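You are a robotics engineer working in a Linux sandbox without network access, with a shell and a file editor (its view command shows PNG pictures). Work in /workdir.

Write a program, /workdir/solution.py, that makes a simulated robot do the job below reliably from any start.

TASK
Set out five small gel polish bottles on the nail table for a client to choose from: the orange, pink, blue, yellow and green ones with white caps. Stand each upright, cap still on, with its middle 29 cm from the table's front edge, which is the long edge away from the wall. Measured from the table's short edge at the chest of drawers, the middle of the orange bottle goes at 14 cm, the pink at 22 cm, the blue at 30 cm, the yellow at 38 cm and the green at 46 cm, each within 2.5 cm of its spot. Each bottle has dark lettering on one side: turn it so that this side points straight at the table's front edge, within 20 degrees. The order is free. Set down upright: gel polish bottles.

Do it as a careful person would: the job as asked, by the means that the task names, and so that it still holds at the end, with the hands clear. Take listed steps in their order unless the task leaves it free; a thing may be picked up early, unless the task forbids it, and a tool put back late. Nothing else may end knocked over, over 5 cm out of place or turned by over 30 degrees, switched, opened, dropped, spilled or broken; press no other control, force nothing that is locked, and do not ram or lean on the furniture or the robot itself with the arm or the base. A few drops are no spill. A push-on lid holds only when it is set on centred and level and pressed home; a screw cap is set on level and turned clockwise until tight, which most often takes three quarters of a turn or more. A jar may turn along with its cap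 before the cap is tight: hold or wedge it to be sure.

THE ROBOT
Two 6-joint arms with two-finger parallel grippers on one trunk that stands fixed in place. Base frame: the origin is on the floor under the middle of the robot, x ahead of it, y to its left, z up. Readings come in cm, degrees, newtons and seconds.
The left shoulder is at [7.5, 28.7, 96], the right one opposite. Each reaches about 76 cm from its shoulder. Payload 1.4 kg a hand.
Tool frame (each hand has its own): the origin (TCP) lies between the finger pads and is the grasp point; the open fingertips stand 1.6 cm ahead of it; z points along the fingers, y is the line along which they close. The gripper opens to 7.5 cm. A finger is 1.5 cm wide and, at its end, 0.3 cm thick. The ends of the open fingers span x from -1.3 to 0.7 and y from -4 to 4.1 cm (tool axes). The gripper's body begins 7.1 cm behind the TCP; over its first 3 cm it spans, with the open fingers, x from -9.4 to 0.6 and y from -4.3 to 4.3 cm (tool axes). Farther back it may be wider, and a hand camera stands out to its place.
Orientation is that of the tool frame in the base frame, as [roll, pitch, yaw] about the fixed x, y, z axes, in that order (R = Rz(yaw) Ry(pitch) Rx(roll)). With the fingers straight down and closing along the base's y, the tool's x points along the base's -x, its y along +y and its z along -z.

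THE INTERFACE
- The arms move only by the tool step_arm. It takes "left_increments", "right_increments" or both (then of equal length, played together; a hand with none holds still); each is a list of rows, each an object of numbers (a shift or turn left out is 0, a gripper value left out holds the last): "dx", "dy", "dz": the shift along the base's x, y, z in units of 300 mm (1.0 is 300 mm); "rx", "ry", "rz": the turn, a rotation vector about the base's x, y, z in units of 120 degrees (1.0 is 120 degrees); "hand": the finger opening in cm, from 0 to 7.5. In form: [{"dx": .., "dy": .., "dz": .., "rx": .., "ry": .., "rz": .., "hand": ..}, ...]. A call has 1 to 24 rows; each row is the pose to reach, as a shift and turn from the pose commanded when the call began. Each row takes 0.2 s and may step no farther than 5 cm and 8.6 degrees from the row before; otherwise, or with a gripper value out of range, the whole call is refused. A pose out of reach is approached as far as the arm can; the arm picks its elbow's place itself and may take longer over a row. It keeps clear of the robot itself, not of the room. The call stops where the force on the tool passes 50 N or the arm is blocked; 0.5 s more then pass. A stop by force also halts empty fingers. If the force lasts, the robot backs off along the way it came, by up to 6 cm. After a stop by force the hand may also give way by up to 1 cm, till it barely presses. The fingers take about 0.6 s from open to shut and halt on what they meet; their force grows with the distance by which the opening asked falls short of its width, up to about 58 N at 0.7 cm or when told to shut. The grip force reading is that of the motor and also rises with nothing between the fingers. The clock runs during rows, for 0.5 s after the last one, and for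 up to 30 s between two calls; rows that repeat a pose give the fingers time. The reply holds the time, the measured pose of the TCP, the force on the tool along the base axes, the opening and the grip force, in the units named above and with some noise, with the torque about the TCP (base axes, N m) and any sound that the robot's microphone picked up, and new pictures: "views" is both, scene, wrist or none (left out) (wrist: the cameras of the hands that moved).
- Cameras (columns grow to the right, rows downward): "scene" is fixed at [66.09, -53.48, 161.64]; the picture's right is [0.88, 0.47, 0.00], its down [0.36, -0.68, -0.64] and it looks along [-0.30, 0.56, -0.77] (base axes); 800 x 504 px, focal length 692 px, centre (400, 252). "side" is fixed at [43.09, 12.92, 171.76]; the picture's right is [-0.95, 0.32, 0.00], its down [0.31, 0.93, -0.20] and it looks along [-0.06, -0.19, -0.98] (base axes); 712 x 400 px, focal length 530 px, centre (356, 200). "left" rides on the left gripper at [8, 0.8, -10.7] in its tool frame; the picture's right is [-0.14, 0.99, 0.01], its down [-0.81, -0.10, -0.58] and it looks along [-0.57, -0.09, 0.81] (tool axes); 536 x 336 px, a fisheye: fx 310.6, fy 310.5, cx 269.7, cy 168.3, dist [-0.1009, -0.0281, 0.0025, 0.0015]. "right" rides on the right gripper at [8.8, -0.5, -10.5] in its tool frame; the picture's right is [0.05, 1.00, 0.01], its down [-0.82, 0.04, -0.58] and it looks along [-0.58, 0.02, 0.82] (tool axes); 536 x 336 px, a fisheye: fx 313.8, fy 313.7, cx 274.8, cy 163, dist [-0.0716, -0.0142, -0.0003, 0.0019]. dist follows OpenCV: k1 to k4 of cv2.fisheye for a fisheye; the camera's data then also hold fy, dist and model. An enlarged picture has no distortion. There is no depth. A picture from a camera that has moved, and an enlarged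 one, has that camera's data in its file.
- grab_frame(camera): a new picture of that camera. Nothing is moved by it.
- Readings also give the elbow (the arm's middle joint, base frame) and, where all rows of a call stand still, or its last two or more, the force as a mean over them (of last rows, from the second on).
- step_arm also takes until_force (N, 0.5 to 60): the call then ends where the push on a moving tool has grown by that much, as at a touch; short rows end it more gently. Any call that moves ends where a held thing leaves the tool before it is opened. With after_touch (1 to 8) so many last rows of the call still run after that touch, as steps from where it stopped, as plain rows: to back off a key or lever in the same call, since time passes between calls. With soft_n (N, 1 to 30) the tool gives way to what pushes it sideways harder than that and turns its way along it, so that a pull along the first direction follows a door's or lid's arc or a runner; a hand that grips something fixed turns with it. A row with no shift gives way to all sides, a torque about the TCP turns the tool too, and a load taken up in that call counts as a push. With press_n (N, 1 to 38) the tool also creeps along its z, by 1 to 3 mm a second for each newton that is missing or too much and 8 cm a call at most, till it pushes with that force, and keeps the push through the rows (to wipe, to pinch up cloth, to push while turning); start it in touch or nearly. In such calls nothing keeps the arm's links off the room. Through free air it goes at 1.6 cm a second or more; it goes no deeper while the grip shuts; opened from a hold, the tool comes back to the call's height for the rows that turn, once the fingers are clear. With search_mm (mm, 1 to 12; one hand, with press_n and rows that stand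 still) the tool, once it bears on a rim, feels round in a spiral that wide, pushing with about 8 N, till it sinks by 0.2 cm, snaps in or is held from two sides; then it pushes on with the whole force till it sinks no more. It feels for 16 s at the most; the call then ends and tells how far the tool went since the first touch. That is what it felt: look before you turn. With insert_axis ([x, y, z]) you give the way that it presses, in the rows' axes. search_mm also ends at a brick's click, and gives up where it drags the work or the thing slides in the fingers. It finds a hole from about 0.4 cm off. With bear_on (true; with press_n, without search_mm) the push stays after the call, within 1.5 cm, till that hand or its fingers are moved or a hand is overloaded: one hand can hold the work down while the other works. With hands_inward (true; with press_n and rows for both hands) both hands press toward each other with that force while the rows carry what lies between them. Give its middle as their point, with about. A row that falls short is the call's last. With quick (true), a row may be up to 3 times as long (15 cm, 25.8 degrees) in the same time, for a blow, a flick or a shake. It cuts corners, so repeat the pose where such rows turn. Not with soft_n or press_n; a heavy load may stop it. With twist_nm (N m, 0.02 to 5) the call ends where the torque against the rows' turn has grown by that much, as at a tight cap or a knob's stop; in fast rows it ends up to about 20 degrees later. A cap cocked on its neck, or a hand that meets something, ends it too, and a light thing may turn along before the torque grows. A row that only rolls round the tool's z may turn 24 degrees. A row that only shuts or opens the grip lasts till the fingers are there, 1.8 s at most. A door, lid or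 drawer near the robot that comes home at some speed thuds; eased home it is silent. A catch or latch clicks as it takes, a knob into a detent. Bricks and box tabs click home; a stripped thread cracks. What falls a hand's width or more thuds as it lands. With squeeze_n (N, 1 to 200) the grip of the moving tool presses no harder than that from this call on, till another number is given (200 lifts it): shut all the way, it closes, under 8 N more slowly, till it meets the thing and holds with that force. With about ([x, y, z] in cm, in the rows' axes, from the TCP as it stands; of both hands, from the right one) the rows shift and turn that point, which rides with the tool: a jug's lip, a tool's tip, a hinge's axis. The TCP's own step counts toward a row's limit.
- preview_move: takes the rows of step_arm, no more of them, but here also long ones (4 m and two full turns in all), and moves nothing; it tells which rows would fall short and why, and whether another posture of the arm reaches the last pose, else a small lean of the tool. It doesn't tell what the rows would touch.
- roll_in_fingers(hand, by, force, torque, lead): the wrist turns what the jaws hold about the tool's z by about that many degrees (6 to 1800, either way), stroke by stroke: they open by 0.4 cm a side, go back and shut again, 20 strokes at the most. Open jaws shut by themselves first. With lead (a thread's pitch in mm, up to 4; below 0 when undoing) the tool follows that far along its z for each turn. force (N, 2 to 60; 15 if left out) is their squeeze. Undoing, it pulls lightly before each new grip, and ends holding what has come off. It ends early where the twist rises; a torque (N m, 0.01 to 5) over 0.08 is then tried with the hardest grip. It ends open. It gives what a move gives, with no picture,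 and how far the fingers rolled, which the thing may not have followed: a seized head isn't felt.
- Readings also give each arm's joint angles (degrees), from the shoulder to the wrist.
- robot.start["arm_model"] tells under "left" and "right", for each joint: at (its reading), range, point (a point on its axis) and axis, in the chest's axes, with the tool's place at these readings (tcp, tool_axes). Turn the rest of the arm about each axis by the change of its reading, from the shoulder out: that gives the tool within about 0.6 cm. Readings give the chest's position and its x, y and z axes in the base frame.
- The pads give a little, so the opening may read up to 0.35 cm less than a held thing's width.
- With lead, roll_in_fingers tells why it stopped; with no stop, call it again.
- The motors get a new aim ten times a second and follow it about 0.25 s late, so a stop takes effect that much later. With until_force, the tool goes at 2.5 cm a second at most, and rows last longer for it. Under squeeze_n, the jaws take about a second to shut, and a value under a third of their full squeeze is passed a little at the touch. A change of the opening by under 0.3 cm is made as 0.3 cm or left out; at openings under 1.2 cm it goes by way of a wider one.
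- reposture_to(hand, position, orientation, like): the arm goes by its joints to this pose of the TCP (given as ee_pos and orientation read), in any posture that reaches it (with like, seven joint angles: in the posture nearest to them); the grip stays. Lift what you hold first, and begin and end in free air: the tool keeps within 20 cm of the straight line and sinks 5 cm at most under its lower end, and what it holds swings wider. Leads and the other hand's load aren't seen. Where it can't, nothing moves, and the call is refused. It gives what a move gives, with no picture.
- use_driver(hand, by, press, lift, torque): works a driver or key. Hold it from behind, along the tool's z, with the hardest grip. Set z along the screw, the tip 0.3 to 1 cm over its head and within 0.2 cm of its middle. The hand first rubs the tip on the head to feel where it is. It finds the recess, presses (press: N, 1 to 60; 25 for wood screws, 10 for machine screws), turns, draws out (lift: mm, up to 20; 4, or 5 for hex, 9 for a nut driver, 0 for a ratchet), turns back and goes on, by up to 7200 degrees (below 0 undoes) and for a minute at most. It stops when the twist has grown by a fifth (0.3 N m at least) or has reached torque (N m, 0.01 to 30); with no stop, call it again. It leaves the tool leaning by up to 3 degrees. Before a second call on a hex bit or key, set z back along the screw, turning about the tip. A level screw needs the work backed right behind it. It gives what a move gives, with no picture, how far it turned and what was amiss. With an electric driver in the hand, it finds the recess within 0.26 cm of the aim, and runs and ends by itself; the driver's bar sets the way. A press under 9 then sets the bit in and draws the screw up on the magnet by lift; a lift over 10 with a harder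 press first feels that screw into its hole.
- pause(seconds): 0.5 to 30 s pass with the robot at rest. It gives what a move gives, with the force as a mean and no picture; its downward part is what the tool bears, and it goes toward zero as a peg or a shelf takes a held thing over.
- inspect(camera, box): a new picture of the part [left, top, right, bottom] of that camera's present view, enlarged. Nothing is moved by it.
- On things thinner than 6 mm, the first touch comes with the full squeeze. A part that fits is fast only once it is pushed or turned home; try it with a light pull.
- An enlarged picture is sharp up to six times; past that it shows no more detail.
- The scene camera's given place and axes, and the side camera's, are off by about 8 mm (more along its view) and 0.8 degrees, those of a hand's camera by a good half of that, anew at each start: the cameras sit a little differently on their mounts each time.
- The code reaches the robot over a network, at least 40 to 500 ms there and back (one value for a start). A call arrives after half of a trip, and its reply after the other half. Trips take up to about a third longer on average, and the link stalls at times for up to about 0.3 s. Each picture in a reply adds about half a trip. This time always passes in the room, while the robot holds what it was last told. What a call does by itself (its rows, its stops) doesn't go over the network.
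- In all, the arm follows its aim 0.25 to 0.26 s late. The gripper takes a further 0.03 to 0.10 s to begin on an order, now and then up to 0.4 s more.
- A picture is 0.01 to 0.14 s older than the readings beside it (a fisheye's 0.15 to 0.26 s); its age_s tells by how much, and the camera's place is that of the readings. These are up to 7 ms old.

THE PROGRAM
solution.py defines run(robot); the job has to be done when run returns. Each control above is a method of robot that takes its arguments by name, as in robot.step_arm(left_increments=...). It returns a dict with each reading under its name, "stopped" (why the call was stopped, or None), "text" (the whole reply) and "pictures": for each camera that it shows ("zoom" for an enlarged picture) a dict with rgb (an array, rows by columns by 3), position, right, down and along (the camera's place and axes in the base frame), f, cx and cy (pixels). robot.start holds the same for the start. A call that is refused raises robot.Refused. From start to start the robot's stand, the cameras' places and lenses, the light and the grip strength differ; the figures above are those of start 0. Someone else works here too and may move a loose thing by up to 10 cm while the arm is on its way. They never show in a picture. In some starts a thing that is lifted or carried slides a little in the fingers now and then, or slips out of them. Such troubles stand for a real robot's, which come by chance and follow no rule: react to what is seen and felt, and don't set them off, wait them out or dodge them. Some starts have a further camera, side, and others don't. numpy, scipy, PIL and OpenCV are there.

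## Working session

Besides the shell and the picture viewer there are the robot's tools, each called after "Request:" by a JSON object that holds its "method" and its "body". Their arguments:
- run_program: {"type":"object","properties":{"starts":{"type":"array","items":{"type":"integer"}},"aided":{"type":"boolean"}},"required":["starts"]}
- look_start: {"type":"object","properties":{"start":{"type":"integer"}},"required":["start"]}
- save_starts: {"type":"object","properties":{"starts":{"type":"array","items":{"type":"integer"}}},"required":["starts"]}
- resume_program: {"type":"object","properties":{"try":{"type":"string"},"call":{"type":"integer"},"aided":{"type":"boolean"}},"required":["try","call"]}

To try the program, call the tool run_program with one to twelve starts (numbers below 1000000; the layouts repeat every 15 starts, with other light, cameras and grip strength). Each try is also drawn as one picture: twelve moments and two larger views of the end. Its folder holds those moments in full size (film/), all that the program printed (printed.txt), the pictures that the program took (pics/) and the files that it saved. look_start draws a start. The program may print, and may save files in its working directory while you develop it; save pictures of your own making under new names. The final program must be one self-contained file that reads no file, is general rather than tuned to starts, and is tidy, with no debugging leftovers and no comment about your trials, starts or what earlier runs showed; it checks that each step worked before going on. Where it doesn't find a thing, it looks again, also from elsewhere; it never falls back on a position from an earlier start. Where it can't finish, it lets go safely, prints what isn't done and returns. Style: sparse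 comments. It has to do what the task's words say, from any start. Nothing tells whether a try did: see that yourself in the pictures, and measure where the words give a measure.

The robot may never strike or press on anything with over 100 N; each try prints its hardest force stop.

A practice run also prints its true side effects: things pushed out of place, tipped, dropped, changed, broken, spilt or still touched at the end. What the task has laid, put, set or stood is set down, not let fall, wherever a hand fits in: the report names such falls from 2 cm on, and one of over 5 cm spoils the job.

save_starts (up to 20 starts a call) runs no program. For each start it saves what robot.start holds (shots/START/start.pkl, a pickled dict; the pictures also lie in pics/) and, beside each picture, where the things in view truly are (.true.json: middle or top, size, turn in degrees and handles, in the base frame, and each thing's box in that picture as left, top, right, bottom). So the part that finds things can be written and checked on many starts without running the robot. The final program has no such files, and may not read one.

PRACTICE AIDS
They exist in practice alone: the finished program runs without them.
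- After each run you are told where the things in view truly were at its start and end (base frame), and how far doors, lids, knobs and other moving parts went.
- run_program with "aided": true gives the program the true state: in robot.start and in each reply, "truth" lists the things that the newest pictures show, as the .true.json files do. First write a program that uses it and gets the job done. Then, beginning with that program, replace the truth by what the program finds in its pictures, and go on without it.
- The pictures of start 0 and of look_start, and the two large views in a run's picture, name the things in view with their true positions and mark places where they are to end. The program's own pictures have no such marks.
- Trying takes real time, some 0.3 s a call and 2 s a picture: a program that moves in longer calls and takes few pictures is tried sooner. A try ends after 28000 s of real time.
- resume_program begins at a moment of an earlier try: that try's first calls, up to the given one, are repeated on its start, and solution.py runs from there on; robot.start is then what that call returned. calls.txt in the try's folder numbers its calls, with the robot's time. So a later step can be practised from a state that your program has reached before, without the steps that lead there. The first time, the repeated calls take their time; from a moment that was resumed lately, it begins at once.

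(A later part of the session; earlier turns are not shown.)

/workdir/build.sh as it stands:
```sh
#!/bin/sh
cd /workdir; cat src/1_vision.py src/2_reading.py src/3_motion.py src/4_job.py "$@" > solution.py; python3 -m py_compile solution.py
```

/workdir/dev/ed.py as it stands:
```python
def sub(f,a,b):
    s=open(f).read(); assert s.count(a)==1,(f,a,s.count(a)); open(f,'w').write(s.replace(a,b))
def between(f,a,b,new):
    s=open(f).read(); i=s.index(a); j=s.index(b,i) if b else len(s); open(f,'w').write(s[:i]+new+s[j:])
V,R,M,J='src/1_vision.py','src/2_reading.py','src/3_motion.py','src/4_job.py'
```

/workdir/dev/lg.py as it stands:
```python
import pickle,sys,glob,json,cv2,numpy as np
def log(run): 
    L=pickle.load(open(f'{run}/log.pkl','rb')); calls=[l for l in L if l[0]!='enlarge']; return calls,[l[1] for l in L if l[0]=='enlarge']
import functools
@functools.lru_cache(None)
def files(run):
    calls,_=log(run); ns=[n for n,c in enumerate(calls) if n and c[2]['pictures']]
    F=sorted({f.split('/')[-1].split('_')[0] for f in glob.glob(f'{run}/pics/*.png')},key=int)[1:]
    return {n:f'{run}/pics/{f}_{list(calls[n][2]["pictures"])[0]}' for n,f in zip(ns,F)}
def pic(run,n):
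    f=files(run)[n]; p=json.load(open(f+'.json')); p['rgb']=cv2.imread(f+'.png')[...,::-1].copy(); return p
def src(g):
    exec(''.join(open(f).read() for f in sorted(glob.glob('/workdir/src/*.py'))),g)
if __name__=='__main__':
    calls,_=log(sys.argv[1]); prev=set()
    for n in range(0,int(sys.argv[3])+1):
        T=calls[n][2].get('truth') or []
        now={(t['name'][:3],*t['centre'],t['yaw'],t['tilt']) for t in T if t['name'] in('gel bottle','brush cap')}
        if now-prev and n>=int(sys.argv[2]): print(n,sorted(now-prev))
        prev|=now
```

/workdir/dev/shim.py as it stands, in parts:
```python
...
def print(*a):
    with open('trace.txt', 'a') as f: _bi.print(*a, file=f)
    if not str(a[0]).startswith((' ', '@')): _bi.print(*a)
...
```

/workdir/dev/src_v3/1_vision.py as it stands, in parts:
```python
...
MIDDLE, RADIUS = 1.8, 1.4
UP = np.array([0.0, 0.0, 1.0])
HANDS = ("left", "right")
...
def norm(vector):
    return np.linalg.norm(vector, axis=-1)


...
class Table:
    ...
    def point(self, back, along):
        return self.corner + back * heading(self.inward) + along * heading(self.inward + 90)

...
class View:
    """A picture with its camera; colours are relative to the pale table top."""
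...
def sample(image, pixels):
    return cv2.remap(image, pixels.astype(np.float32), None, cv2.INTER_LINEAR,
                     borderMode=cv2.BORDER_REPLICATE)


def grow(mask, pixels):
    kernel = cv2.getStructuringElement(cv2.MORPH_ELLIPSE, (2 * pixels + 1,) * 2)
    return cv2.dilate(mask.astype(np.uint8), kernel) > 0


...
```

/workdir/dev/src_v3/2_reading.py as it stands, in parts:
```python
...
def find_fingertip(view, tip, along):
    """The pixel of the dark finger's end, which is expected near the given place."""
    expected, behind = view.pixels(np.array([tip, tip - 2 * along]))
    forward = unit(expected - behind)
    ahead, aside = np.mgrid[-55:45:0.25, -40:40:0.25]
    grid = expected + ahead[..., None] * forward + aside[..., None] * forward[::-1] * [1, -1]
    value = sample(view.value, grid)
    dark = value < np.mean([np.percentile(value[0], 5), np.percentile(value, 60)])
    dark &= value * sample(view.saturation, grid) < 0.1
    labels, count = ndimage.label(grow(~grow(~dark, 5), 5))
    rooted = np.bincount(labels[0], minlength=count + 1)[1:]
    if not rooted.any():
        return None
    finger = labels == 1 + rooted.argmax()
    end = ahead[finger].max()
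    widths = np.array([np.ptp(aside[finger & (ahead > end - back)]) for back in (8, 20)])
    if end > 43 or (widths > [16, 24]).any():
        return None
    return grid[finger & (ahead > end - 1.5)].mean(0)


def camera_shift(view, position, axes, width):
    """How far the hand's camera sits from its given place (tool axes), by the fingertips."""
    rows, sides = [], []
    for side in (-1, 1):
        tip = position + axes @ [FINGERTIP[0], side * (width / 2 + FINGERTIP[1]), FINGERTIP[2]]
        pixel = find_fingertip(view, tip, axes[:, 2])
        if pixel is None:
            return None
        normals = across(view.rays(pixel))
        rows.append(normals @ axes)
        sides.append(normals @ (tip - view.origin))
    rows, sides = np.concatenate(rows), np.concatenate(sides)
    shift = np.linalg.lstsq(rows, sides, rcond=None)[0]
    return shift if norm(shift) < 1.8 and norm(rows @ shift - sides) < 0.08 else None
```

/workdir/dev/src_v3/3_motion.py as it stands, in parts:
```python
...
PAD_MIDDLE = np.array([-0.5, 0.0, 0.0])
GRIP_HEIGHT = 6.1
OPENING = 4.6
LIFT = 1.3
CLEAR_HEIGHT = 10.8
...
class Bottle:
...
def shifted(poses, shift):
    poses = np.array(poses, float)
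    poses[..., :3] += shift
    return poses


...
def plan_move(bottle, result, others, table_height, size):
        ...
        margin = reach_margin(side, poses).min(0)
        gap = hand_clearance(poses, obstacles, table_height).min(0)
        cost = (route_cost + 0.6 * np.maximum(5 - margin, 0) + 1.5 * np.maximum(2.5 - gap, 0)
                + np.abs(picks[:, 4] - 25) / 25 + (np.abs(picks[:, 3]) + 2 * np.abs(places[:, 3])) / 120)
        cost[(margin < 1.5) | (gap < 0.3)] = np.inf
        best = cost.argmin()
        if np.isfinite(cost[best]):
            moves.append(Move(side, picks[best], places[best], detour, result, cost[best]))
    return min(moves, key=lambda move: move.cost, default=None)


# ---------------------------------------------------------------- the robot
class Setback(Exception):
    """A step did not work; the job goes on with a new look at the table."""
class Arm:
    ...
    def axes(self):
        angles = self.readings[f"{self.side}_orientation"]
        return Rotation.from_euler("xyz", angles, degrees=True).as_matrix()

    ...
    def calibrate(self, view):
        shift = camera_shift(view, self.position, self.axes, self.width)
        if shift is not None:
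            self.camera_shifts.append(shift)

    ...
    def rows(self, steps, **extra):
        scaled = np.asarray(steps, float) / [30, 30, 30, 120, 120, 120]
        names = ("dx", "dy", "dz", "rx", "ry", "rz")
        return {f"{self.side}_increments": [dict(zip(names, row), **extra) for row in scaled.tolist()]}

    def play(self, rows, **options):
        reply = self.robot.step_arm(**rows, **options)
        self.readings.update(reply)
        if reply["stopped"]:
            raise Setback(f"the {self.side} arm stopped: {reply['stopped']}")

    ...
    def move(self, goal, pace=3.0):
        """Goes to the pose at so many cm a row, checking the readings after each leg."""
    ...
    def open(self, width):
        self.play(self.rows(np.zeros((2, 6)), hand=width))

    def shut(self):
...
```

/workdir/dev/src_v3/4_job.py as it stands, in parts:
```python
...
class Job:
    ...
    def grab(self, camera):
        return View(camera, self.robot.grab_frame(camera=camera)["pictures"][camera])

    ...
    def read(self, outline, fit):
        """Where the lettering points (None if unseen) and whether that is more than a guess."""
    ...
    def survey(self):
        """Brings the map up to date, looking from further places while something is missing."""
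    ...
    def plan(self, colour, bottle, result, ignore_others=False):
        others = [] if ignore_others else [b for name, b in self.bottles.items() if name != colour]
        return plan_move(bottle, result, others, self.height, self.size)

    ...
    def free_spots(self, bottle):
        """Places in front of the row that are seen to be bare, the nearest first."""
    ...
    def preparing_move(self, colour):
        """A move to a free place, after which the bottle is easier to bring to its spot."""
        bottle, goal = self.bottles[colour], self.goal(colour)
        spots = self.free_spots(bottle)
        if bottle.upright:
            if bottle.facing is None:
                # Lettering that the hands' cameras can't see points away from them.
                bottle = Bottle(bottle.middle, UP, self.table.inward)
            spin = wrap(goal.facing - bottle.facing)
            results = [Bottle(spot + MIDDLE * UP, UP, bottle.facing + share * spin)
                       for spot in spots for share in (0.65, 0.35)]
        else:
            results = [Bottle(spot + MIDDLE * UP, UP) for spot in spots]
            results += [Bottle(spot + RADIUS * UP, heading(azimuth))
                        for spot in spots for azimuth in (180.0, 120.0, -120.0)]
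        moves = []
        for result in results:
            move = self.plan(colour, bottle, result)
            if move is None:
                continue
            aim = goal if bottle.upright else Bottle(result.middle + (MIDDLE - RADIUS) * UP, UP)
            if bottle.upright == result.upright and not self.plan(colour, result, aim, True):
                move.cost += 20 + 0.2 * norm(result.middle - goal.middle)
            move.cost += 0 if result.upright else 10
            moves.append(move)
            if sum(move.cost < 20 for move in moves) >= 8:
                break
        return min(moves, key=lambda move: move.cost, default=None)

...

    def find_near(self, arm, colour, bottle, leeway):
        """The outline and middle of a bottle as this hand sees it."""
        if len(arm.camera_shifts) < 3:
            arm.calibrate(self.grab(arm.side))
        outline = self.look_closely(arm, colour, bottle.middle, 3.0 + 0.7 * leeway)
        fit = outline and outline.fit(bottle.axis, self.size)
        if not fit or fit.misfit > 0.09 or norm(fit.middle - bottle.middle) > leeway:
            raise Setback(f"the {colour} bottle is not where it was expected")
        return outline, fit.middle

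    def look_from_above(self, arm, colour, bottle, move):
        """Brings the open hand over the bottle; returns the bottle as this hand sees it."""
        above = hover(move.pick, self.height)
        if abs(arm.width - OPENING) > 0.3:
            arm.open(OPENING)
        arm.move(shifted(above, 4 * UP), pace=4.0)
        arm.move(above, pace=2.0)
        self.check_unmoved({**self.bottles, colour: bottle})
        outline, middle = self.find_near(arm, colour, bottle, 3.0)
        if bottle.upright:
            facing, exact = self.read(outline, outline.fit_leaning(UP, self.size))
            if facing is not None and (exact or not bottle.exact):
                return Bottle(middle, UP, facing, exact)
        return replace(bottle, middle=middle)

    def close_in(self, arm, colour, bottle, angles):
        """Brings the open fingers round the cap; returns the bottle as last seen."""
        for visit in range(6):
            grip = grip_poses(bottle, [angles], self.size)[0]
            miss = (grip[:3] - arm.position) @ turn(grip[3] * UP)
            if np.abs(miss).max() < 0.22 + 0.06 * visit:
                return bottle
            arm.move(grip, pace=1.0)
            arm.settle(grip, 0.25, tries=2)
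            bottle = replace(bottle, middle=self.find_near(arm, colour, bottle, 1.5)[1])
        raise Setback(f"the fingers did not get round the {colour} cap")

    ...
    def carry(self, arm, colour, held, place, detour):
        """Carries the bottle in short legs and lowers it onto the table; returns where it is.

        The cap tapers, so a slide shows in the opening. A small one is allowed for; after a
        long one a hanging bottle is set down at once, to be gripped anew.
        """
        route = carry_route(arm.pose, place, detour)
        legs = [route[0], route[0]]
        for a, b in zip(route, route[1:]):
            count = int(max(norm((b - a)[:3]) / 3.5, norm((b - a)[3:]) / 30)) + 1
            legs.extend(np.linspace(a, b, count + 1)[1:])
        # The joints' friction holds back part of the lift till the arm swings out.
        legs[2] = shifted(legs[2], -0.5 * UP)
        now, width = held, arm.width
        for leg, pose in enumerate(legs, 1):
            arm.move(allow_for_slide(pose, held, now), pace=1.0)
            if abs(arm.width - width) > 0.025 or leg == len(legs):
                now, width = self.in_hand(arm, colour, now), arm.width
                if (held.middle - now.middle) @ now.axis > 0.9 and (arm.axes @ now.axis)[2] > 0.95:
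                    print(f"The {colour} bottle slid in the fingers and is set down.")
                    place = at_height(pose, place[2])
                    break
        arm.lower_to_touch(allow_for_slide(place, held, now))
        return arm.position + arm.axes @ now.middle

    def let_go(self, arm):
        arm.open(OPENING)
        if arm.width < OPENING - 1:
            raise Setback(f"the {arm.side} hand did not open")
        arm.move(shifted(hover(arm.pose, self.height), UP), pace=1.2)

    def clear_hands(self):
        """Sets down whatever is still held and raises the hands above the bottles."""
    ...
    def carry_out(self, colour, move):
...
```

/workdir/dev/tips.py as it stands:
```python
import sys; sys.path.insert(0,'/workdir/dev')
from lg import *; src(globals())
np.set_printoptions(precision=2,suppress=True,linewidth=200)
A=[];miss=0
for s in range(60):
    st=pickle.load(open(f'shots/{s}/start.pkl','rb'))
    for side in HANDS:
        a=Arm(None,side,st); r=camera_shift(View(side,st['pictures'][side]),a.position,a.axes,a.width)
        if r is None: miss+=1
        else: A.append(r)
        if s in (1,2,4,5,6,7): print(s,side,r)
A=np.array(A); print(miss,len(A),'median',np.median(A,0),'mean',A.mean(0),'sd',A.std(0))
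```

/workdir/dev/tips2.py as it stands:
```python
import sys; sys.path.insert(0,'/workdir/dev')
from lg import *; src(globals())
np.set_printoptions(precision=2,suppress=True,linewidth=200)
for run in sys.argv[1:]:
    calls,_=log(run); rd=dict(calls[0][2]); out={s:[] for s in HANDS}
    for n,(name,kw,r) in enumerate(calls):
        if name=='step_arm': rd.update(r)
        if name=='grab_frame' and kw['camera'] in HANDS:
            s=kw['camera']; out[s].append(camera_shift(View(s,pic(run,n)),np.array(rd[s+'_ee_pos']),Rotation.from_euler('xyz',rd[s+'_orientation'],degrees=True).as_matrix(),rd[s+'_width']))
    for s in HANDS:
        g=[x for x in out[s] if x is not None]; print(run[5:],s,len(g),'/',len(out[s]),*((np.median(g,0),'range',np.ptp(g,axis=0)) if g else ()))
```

View /workdir/dev/v.png

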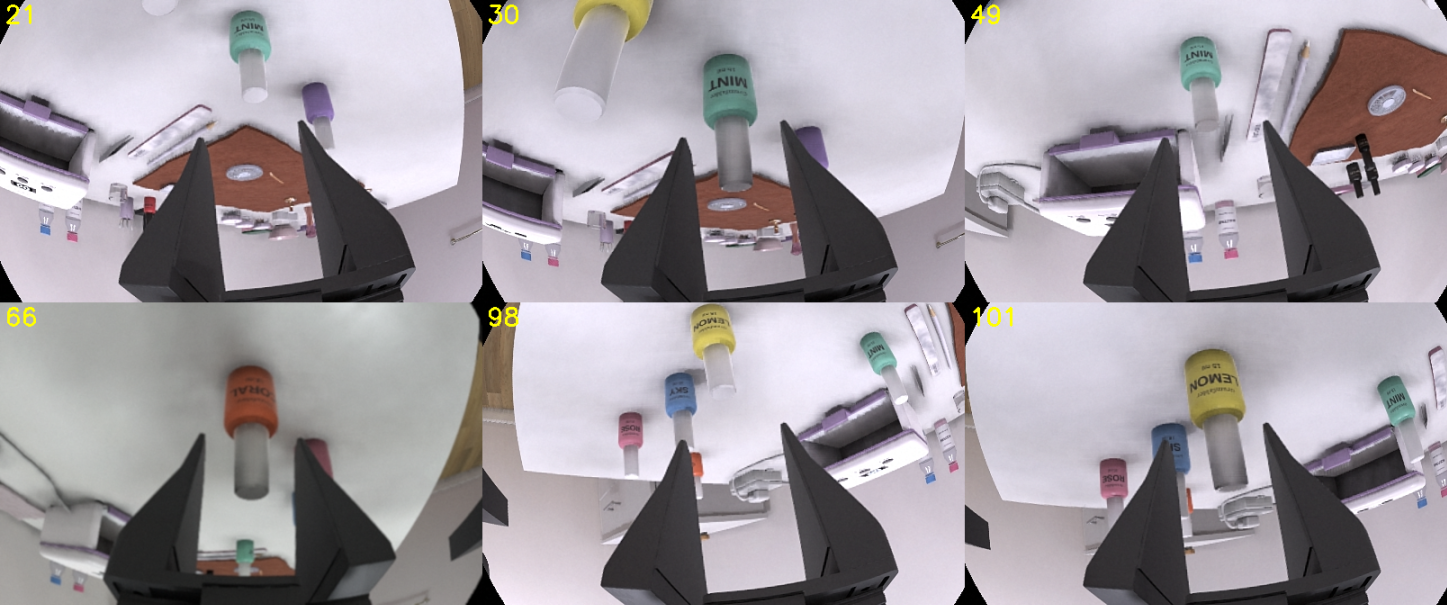

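```bash
cd /workdir && python3 - <<'E'
exec(open('dev/ed.py').read())
between(R,"    value = sample(view.value, grid)\n    dark","def camera_shift",'''    value = sample(view.value, grid)
    grey = value * sample(view.saturation, grid) < 0.1
    black, white = np.percentile(value[0], 5), np.percentile(value, 70)
    for share in (0.45, 0.32, 0.22):
        dark = grey & (value < black + share * (white - black))
        labels, count = ndimage.label(grow(~grow(~dark, 5), 5))
        rooted = np.bincount(labels[0], minlength=count + 1)[1:]
        if not rooted.any():
            break
        finger = labels == 1 + rooted.argmax()
        end = ahead[finger].max()
        widths = np.array([np.ptp(aside[finger & (ahead > end - back)]) for back in (8, 20)])
        if end < 43 and (widths > [5, 10]).all() and (widths < [13, 22]).all():
            return grid[finger & (ahead > end - 1.5)].mean(0)
    return None


''')
sub(R,"norm(shift) < 1.8","norm(shift) < 2.3")
sub(M,"GRIP_HEIGHT = 6.1","GRIP_HEIGHT = 6.25")
sub(M,"LIFT = 1.3","LIFT = 1.1")
sub(J,"shifted(legs[2], -0.5 * UP)","shifted(legs[2], -0.6 * UP)")
sub(J,'''        if len(arm.camera_shifts) < 3:
            arm.calibrate(self.grab(arm.side))
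''','')
sub(J,'''        if abs(arm.width - OPENING) > 0.3:
            arm.open(OPENING)
        arm.move(shifted(above, 4 * UP), pace=4.0)
''','''        arm.move(shifted(above, 4 * UP), pace=4.0)
        self.ready_hand(arm)
''')
sub(J,'''    def find_near(self''','''    def ready_hand(self, arm):
        """Calibrates the hand's camera, with the fingertips against changing backgrounds."""
        for width in (7.5, 6.0, 3.3, OPENING):
            if len(arm.camera_shifts) < 3:
                arm.open(width)
                arm.calibrate(self.grab(arm.side))
        arm.open(OPENING)

    def find_near(self''')
sub(M,'''        self.play(self.rows(np.zeros((2, 6)), hand=width))
''','''        for _ in range(3):
            if abs(self.width - width) < 0.4:
                return
            self.play(self.rows(np.zeros((3, 6)), hand=width))
        raise Setback(f"the {self.side} hand did not open")
''')
sub(J,'''        if arm.width < OPENING - 1:
            raise Setback(f"the {arm.side} hand did not open")
''','')
sub(J,"if np.abs(miss).max() < 0.22 + 0.06 * visit:","if np.abs(miss).max() < 0.22 + 0.06 * visit and miss[2] < 0.3:")
sub(J,'''        spots = self.free_spots(bottle)
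''','''        spots = self.free_spots(bottle)
        only_waiting = bottle.facing is not None and self.plan(colour, bottle, goal, True)
''')
sub(J,'''        return min(moves, key=lambda move: move.cost, default=None)

    def choose''','''        best = min(moves, key=lambda move: move.cost, default=None)
        return replace(best, cost=best.cost + 40) if best and only_waiting else best

    def choose''')
E
python3 dev/tips2.py runs/012_* runs/013_* runs/007_start4 | cut -c1-90; python3 dev/tips.py | tail -1
```

```text
012_start3 left 8 / 8 [ 0.09  0.08 -0.19] range [0.35 0.06 0.47]
012_start3 right 9 / 9 [-0.25 -0.05  0.72] range [0.07 0.05 0.06]
013_start10 left 10 / 13 [0.08 0.22 0.35] range [0.13 0.05 0.3 ]
013_start10 right 9 / 9 [-0.99  0.43  1.04] range [0.11 0.04 0.12]
013_start11 left 10 / 11 [-0.01  0.12  0.05] range [0.07 0.05 0.1 ]
013_start11 right 6 / 9 [0.04 0.4  0.  ] range [0.06 0.04 0.12]
013_start12 left 10 / 11 [0.23 0.15 0.55] range [0.14 0.06 0.19]
013_start12 right 7 / 9 [-0.35  0.13  0.17] range [0.06 0.09 0.11]
013_start13 left 8 / 8 [ 0.51 -0.05 -0.87] range [0.04 0.08 0.08]
013_start13 right 9 / 9 [ 0.29  0.24 -0.66] range [0.06 0.03 0.15]
013_start14 left 9 / 14 [-0.61  0.23  0.95] range [0.03 0.04 0.06]
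013_start14 right 9 / 10 [-0.2   0.13 -0.15] range [0.07 0.09 0.07]
013_start2 left 10 / 11 [-0.52  0.25  0.4 ] range [0.13 0.07 0.18]
013_start2 right 8 / 11 [-0.16 -0.22  0.12] range [0.22 0.06 0.31]
013_start8 left 10 / 11 [-0.04  0.14  0.35] range [0.09 0.05 0.08]
013_start8 right 7 / 8 [-0.01  0.52  0.49] range [0.1  0.03 0.15]
013_start9 left 8 / 8 [-0.28  0.41  0.  ] range [0.06 0.05 0.04]
013_start9 right 6 / 10 [-0.4   0.02  0.81] range [0.1  0.08 0.08]
007_start4 left 0 / 6
007_start4 right 6 / 6 [ 0.25  0.36 -0.08] range [0.04 0.02 0.06]
37 83 median [0.01 0.09 0.09] mean [0.05 0.13 0.06] sd [0.39 0.25 0.41]
```

```bash
cd /workdir && python3 - <<'E'
import sys; sys.path.insert(0,'dev')
from lg import *
code=''.join(open(f).read() for f in sorted(glob.glob('src/*.py'))).replace("        if end < 43 and","        share==0.45 and W.append(widths)\n        if end < 43 and"); W=[]; exec(code)
for run in glob.glob('runs/013_*'):
    calls,_=log(run); rd=dict(calls[0][2])
    for n,(name,kw,r) in enumerate(calls):
        if name=='step_arm': rd.update(r)
        if name=='grab_frame' and kw['camera'] in HANDS:
            s=kw['camera']; camera_shift(View(s,pic(run,n)),np.array(rd[s+'_ee_pos']),Rotation.from_euler('xyz',rd[s+'_orientation'],degrees=True).as_matrix(),rd[s+'_width'])
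print(np.percentile(W,[0,2,10,50,75,85,90],axis=0).T)
E
```

```text
[[ 8.25   8.5    9.    10.75  11.75  13.    15.125]
 [11.5   14.    15.25  19.25  21.25  23.25  27.125]]
```

```bash
cd /workdir && sed -i 's/widths < \[13, 22\]/widths < [14, 25]/' src/2_reading.py && python3 dev/tips.py | tail -1 && cat > dev/exp_mess.py <<'E'
def _refresh(robot, cams):
    start = dict(robot.pause(seconds=0.5)); start['pictures'] = {c: robot.grab_frame(camera=c)['pictures'][c] for c in cams}
    robot.start = start
def _do(j, colour, back, along, spin):
    b = j.bottles[colour]; m = j.plan(colour, b, Bottle(j.table.point(back, along) + MIDDLE * UP, UP, b.facing + spin))
    print('setup', colour, m is not None)
    if m: j.carry_out(colour, m); j.clear_hands(); j.survey()
def _before(robot):
    j = Job(robot); j.survey()
    _do(j, 'pink', 28, 14, -100)
    _do(j, 'green', 8, 45, 110)
    _do(j, 'blue', 20, 36, -60)
    _refresh(robot, ('scene', 'left', 'right'))
    print('SETUP DONE', robot.n)
    f = Job.choose; state = []
    def choose(self):
        r = f(self); state.append(1)
        if r and len(state) == 2:
            b = self.bottles[r[0]]; d = np.array([-3.0, 4.0, 0]); b.middle = b.middle + d; r[1].pick[:3] += d; print('FAKE SHIFT', r[0])
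        return r
    Job.choose = choose
E
./build.sh dev/shim.py dev/exp_mess.py
```

```text
12 108 median [-0.04  0.09  0.08] mean [-0.01  0.12  0.1 ] sd [0.41 0.25 0.43]
```

Request:
{"method": "run_program", "body": {"starts": [18], "aided": true}}

```text
start 18: the program ran to its end; ended at 584 s after 456 calls; force stops 0; side effects: none; picture: runs/014_start18/film.png
truly, at the start (base frame, cm): gel bottle middle [44.4, -8.3, 78.6], turned -27.0 degrees; nail table top [69.8, 53.3, 76.3], turned -87.0 degrees; gel bottle middle [42.0, -0.5, 78.6], turned -157.0 degrees; gel bottle middle [43.5, 7.6, 78.6], turned -142.0 degrees; gel bottle middle [41.0, 15.5, 78.6], turned -137.0 degrees; gel bottle middle [42.5, 23.6, 78.6], turned -37.0 degrees; brush cap middle [41.0, 15.5, 80.1], turned -137.0 degrees; brush cap middle [42.5, 23.6, 80.1], turned -37.0 degrees; brush cap middle [43.5, 7.6, 80.1], turned -142.0 degrees; brush cap middle [42.0, -0.5, 80.1], turned -157.0 degrees; brush cap middle [42.9, 34.7, 80.1], turned 93.0 degrees; gel bottle middle [42.9, 34.7, 78.6], turned 93.0 degrees; brush cap middle [44.4, -8.3, 80.1], turned -27.0 degrees; worn emery board middle [61.7, 29.6, 76.5], turned 1.0 degrees; thirty second key middle [69.0, 16.7, 85.0], slid to -0.0 (shut 0.0, open 0.2); sixty second key middle [69.2, 12.7, 85.0], slid to -0.0 (shut 0.0, open 0.2)
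truly, at the end (base frame, cm): gel bottle middle [56.9, -7.9, 78.6], turned -86.0 degrees; nail table top [69.8, 53.3, 76.3], turned -87.0 degrees; gel bottle middle [55.9, -0.6, 78.6], turned -97.0 degrees; gel bottle middle [55.8, 7.1, 78.6], turned -85.0 degrees; gel bottle middle [55.1, 15.3, 78.6], turned -85.0 degrees; gel bottle middle [54.5, 23.8, 78.6], turned -86.0 degrees; brush cap middle [42.9, 34.7, 80.1], turned 93.0 degrees; gel bottle middle [42.9, 34.7, 78.6], turned 93.0 degrees; brush cap middle [54.5, 23.8, 80.1], turned -86.0 degrees; brush cap middle [55.1, 15.3, 80.1], turned -85.0 degrees; brush cap middle [55.8, 7.1, 80.1], turned -85.0 degrees; brush cap middle [56.9, -7.9, 80.1], turned -86.0 degrees; worn emery board middle [61.7, 29.6, 76.5], turned 1.0 degrees; brush cap middle [55.9, -0.6, 80.1], turned -97.0 degrees; wax picker pencil middle [62.0, 32.5, 76.7], turned 4.0 degrees
truly, parts that move: thirty second key slides from 0 (shut) to 2 (open) mm: -0 at the start, -0 to -0 on the way, -0 at the end; sixty second key slides from 0 (shut) to 2 (open) mm: -0 at the start, -0 to -0 on the way, -0 at the end; ninety second key slides from 0 (shut) to 2 (open) mm: -0 at the start, -0 to -0 on the way, -0 at the end; curing lamp drawer slides from 0 (shut) to 100 (open) mm: 0 at the start, 0 to 0 on the way, 0 at the end; rhinestone wheel cover turns from 0 (shut) to 360 (open) degrees: 177.1 at the start, 177.1 to 177.1 on the way, 177.1 at the end; tweezer arm turns from 0 (shut) to 3 (open) degrees: -0 at the start, -0 to -0 on the way, -0 at the end
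setup pink True
setup green True
setup blue True
SETUP DONE 132
FAKE SHIFT green
Looking again: the green bottle has been moved.
All five bottles stand on their spots with the lettering to the front.
```

```bash
cd /workdir && python3 dev/ev.py runs/014_* | head -1; sed -n '/SETUP DONE/,$p' runs/014_start18/trace.txt | grep -E "survey|choose|^[A-Z]" | sed 's/survey: .* size [0-9.]*//; s/purple.*//' | cut -c1-170
```

```text
014_start18 t 582.4 moves 10 k 1.000 ['size 1.022'] 0.5,0.7/1 -0.0,0.0/-10 0.3,-0.3/2 0.1,-0.0/2 0.0,0.5/1
SETUP DONE 132
@148  orange[17.01 14.92] 61 pink[28.17 15.29] -176? blue[20.42 36.  ] None? yellow[15.03 38.94] -49 green[ 8.57 44.3 ] 159? 
@149 choose: yellow left [ 40.66  16.41  82.2  -50.    25.  ] [54.5  16.08 82.2  -0.95 25.  ] [-0.  6.  0.] 2.2 (0.2s)
@186  orange[17.04 14.93] 61 pink[28.2  15.28] -176? blue[20.44 36.02] None? yellow[29.21 37.93] 0 green[ 8.58 44.36] 159? 
@187 choose: green left [34.08 20.53 82.14 80.   25.  ] [ 54.32  24.43  82.14 -78.55  25.  ] [-0.  0.  0.] 3.6 (0.1s)
FAKE SHIFT green
Looking again: the green bottle has been moved.
@198  orange[17.03 14.95] 61 pink[28.2  15.28] -176? blue[20.44 36.03] None? yellow[29.2  37.94] 0 green[ 8.58 44.37] 159? 
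@199 choose: green left [34.08 20.54 82.16 80.   25.  ] [ 54.33  24.43  82.16 -78.51  25.  ] [-0.  0.  0.] 3.6 (0.1s)
@231  orange[17.04 14.95] 61 pink[28.2  15.28] -176? blue[20.43 36.04] None? yellow[29.21 37.95] 0 green[29.19 46.58] 2 
@232 choose: blue left [46.23 13.12 82.13 45.   25.  ] [ 46.11  13.58  82.13 -18.    25.  ] [0. 0. 0.] 0.7 (3.0s)
@266  orange[17.04 14.96] 61 pink[28.19 15.27] -176? blue[20.67 36.13] -170? yellow[29.23 37.95] 0 green[29.15 46.61] 2 
@267 choose: pink right [ 55.28  -6.6   82.03 -20.    35.  ] [46.53  2.15 82.03 41.56 35.  ] [-0. -0.  0.] 1.3 (2.3s)
@310  orange[17.05 14.95] 61 pink[21.02 23.3 ] -98? blue[20.69 36.12] -170? yellow[29.23 37.94] 0 green[29.18 46.62] 2 
@311 choose: orange right [44.36 -8.19 82.05 60.   30.  ] [56.13 -7.96 82.05 -0.84 30.  ] [0. 0. 0.] 0.7 (0.2s)
@349  orange[29.57 14.63] 0 pink[21.01 23.28] -98? blue[20.67 36.09] -170? yellow[29.21 37.93] 0 green[29.17 46.59] 2 
@350 choose: pink right [ 47.64   0.94  82.   -25.    45.  ] [55.92 -0.3  82.   73.26 45.  ] [0. 0. 0.] 2.9 (0.1s)
@387  orange[29.56 14.64] 0 pink[28.97 22.  ] 12? blue[20.66 36.09] -170? yellow[29.17 37.92] 0 green[29.14 46.58] 2 
@388 choose: pink left [55.61  0.06 82.08  0.   40.  ] [ 55.65   0.14  82.08 -11.93  40.  ] [-0.  0.  0.] 0.8 (0.1s)
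@397  orange[29.56 14.64] 0 pink[28.97 21.99] -11 blue[20.66 36.07] -170? yellow[29.17 37.91] 0 green[29.15 46.6 ] 2 
@398 choose: blue left [ 46.54  13.93  82.19 -60.    25.  ] [46.31 13.54 82.19 -0.63 25.  ] [0. 0. 0.] 0.5 (0.8s)
@428  orange[29.55 14.64] 0 pink[28.96 22.  ] -11 blue[20.5  35.84] -124? yellow[29.17 37.9 ] 0 green[29.17 46.61] 2 
@429 choose: blue left [ 46.64  13.71  82.12 -95.    35.  ] [55.12  7.84 82.12 29.06 35.  ] [0. 0. 0.] 2.6 (0.1s)
@456  orange[29.54 14.63] 0 pink[28.94 21.99] -11 blue[29.37 29.66] 0 yellow[29.17 37.91] 0 green[29.16 46.58] 2 
All five bottles stand on their spots with the lettering to the front.
```

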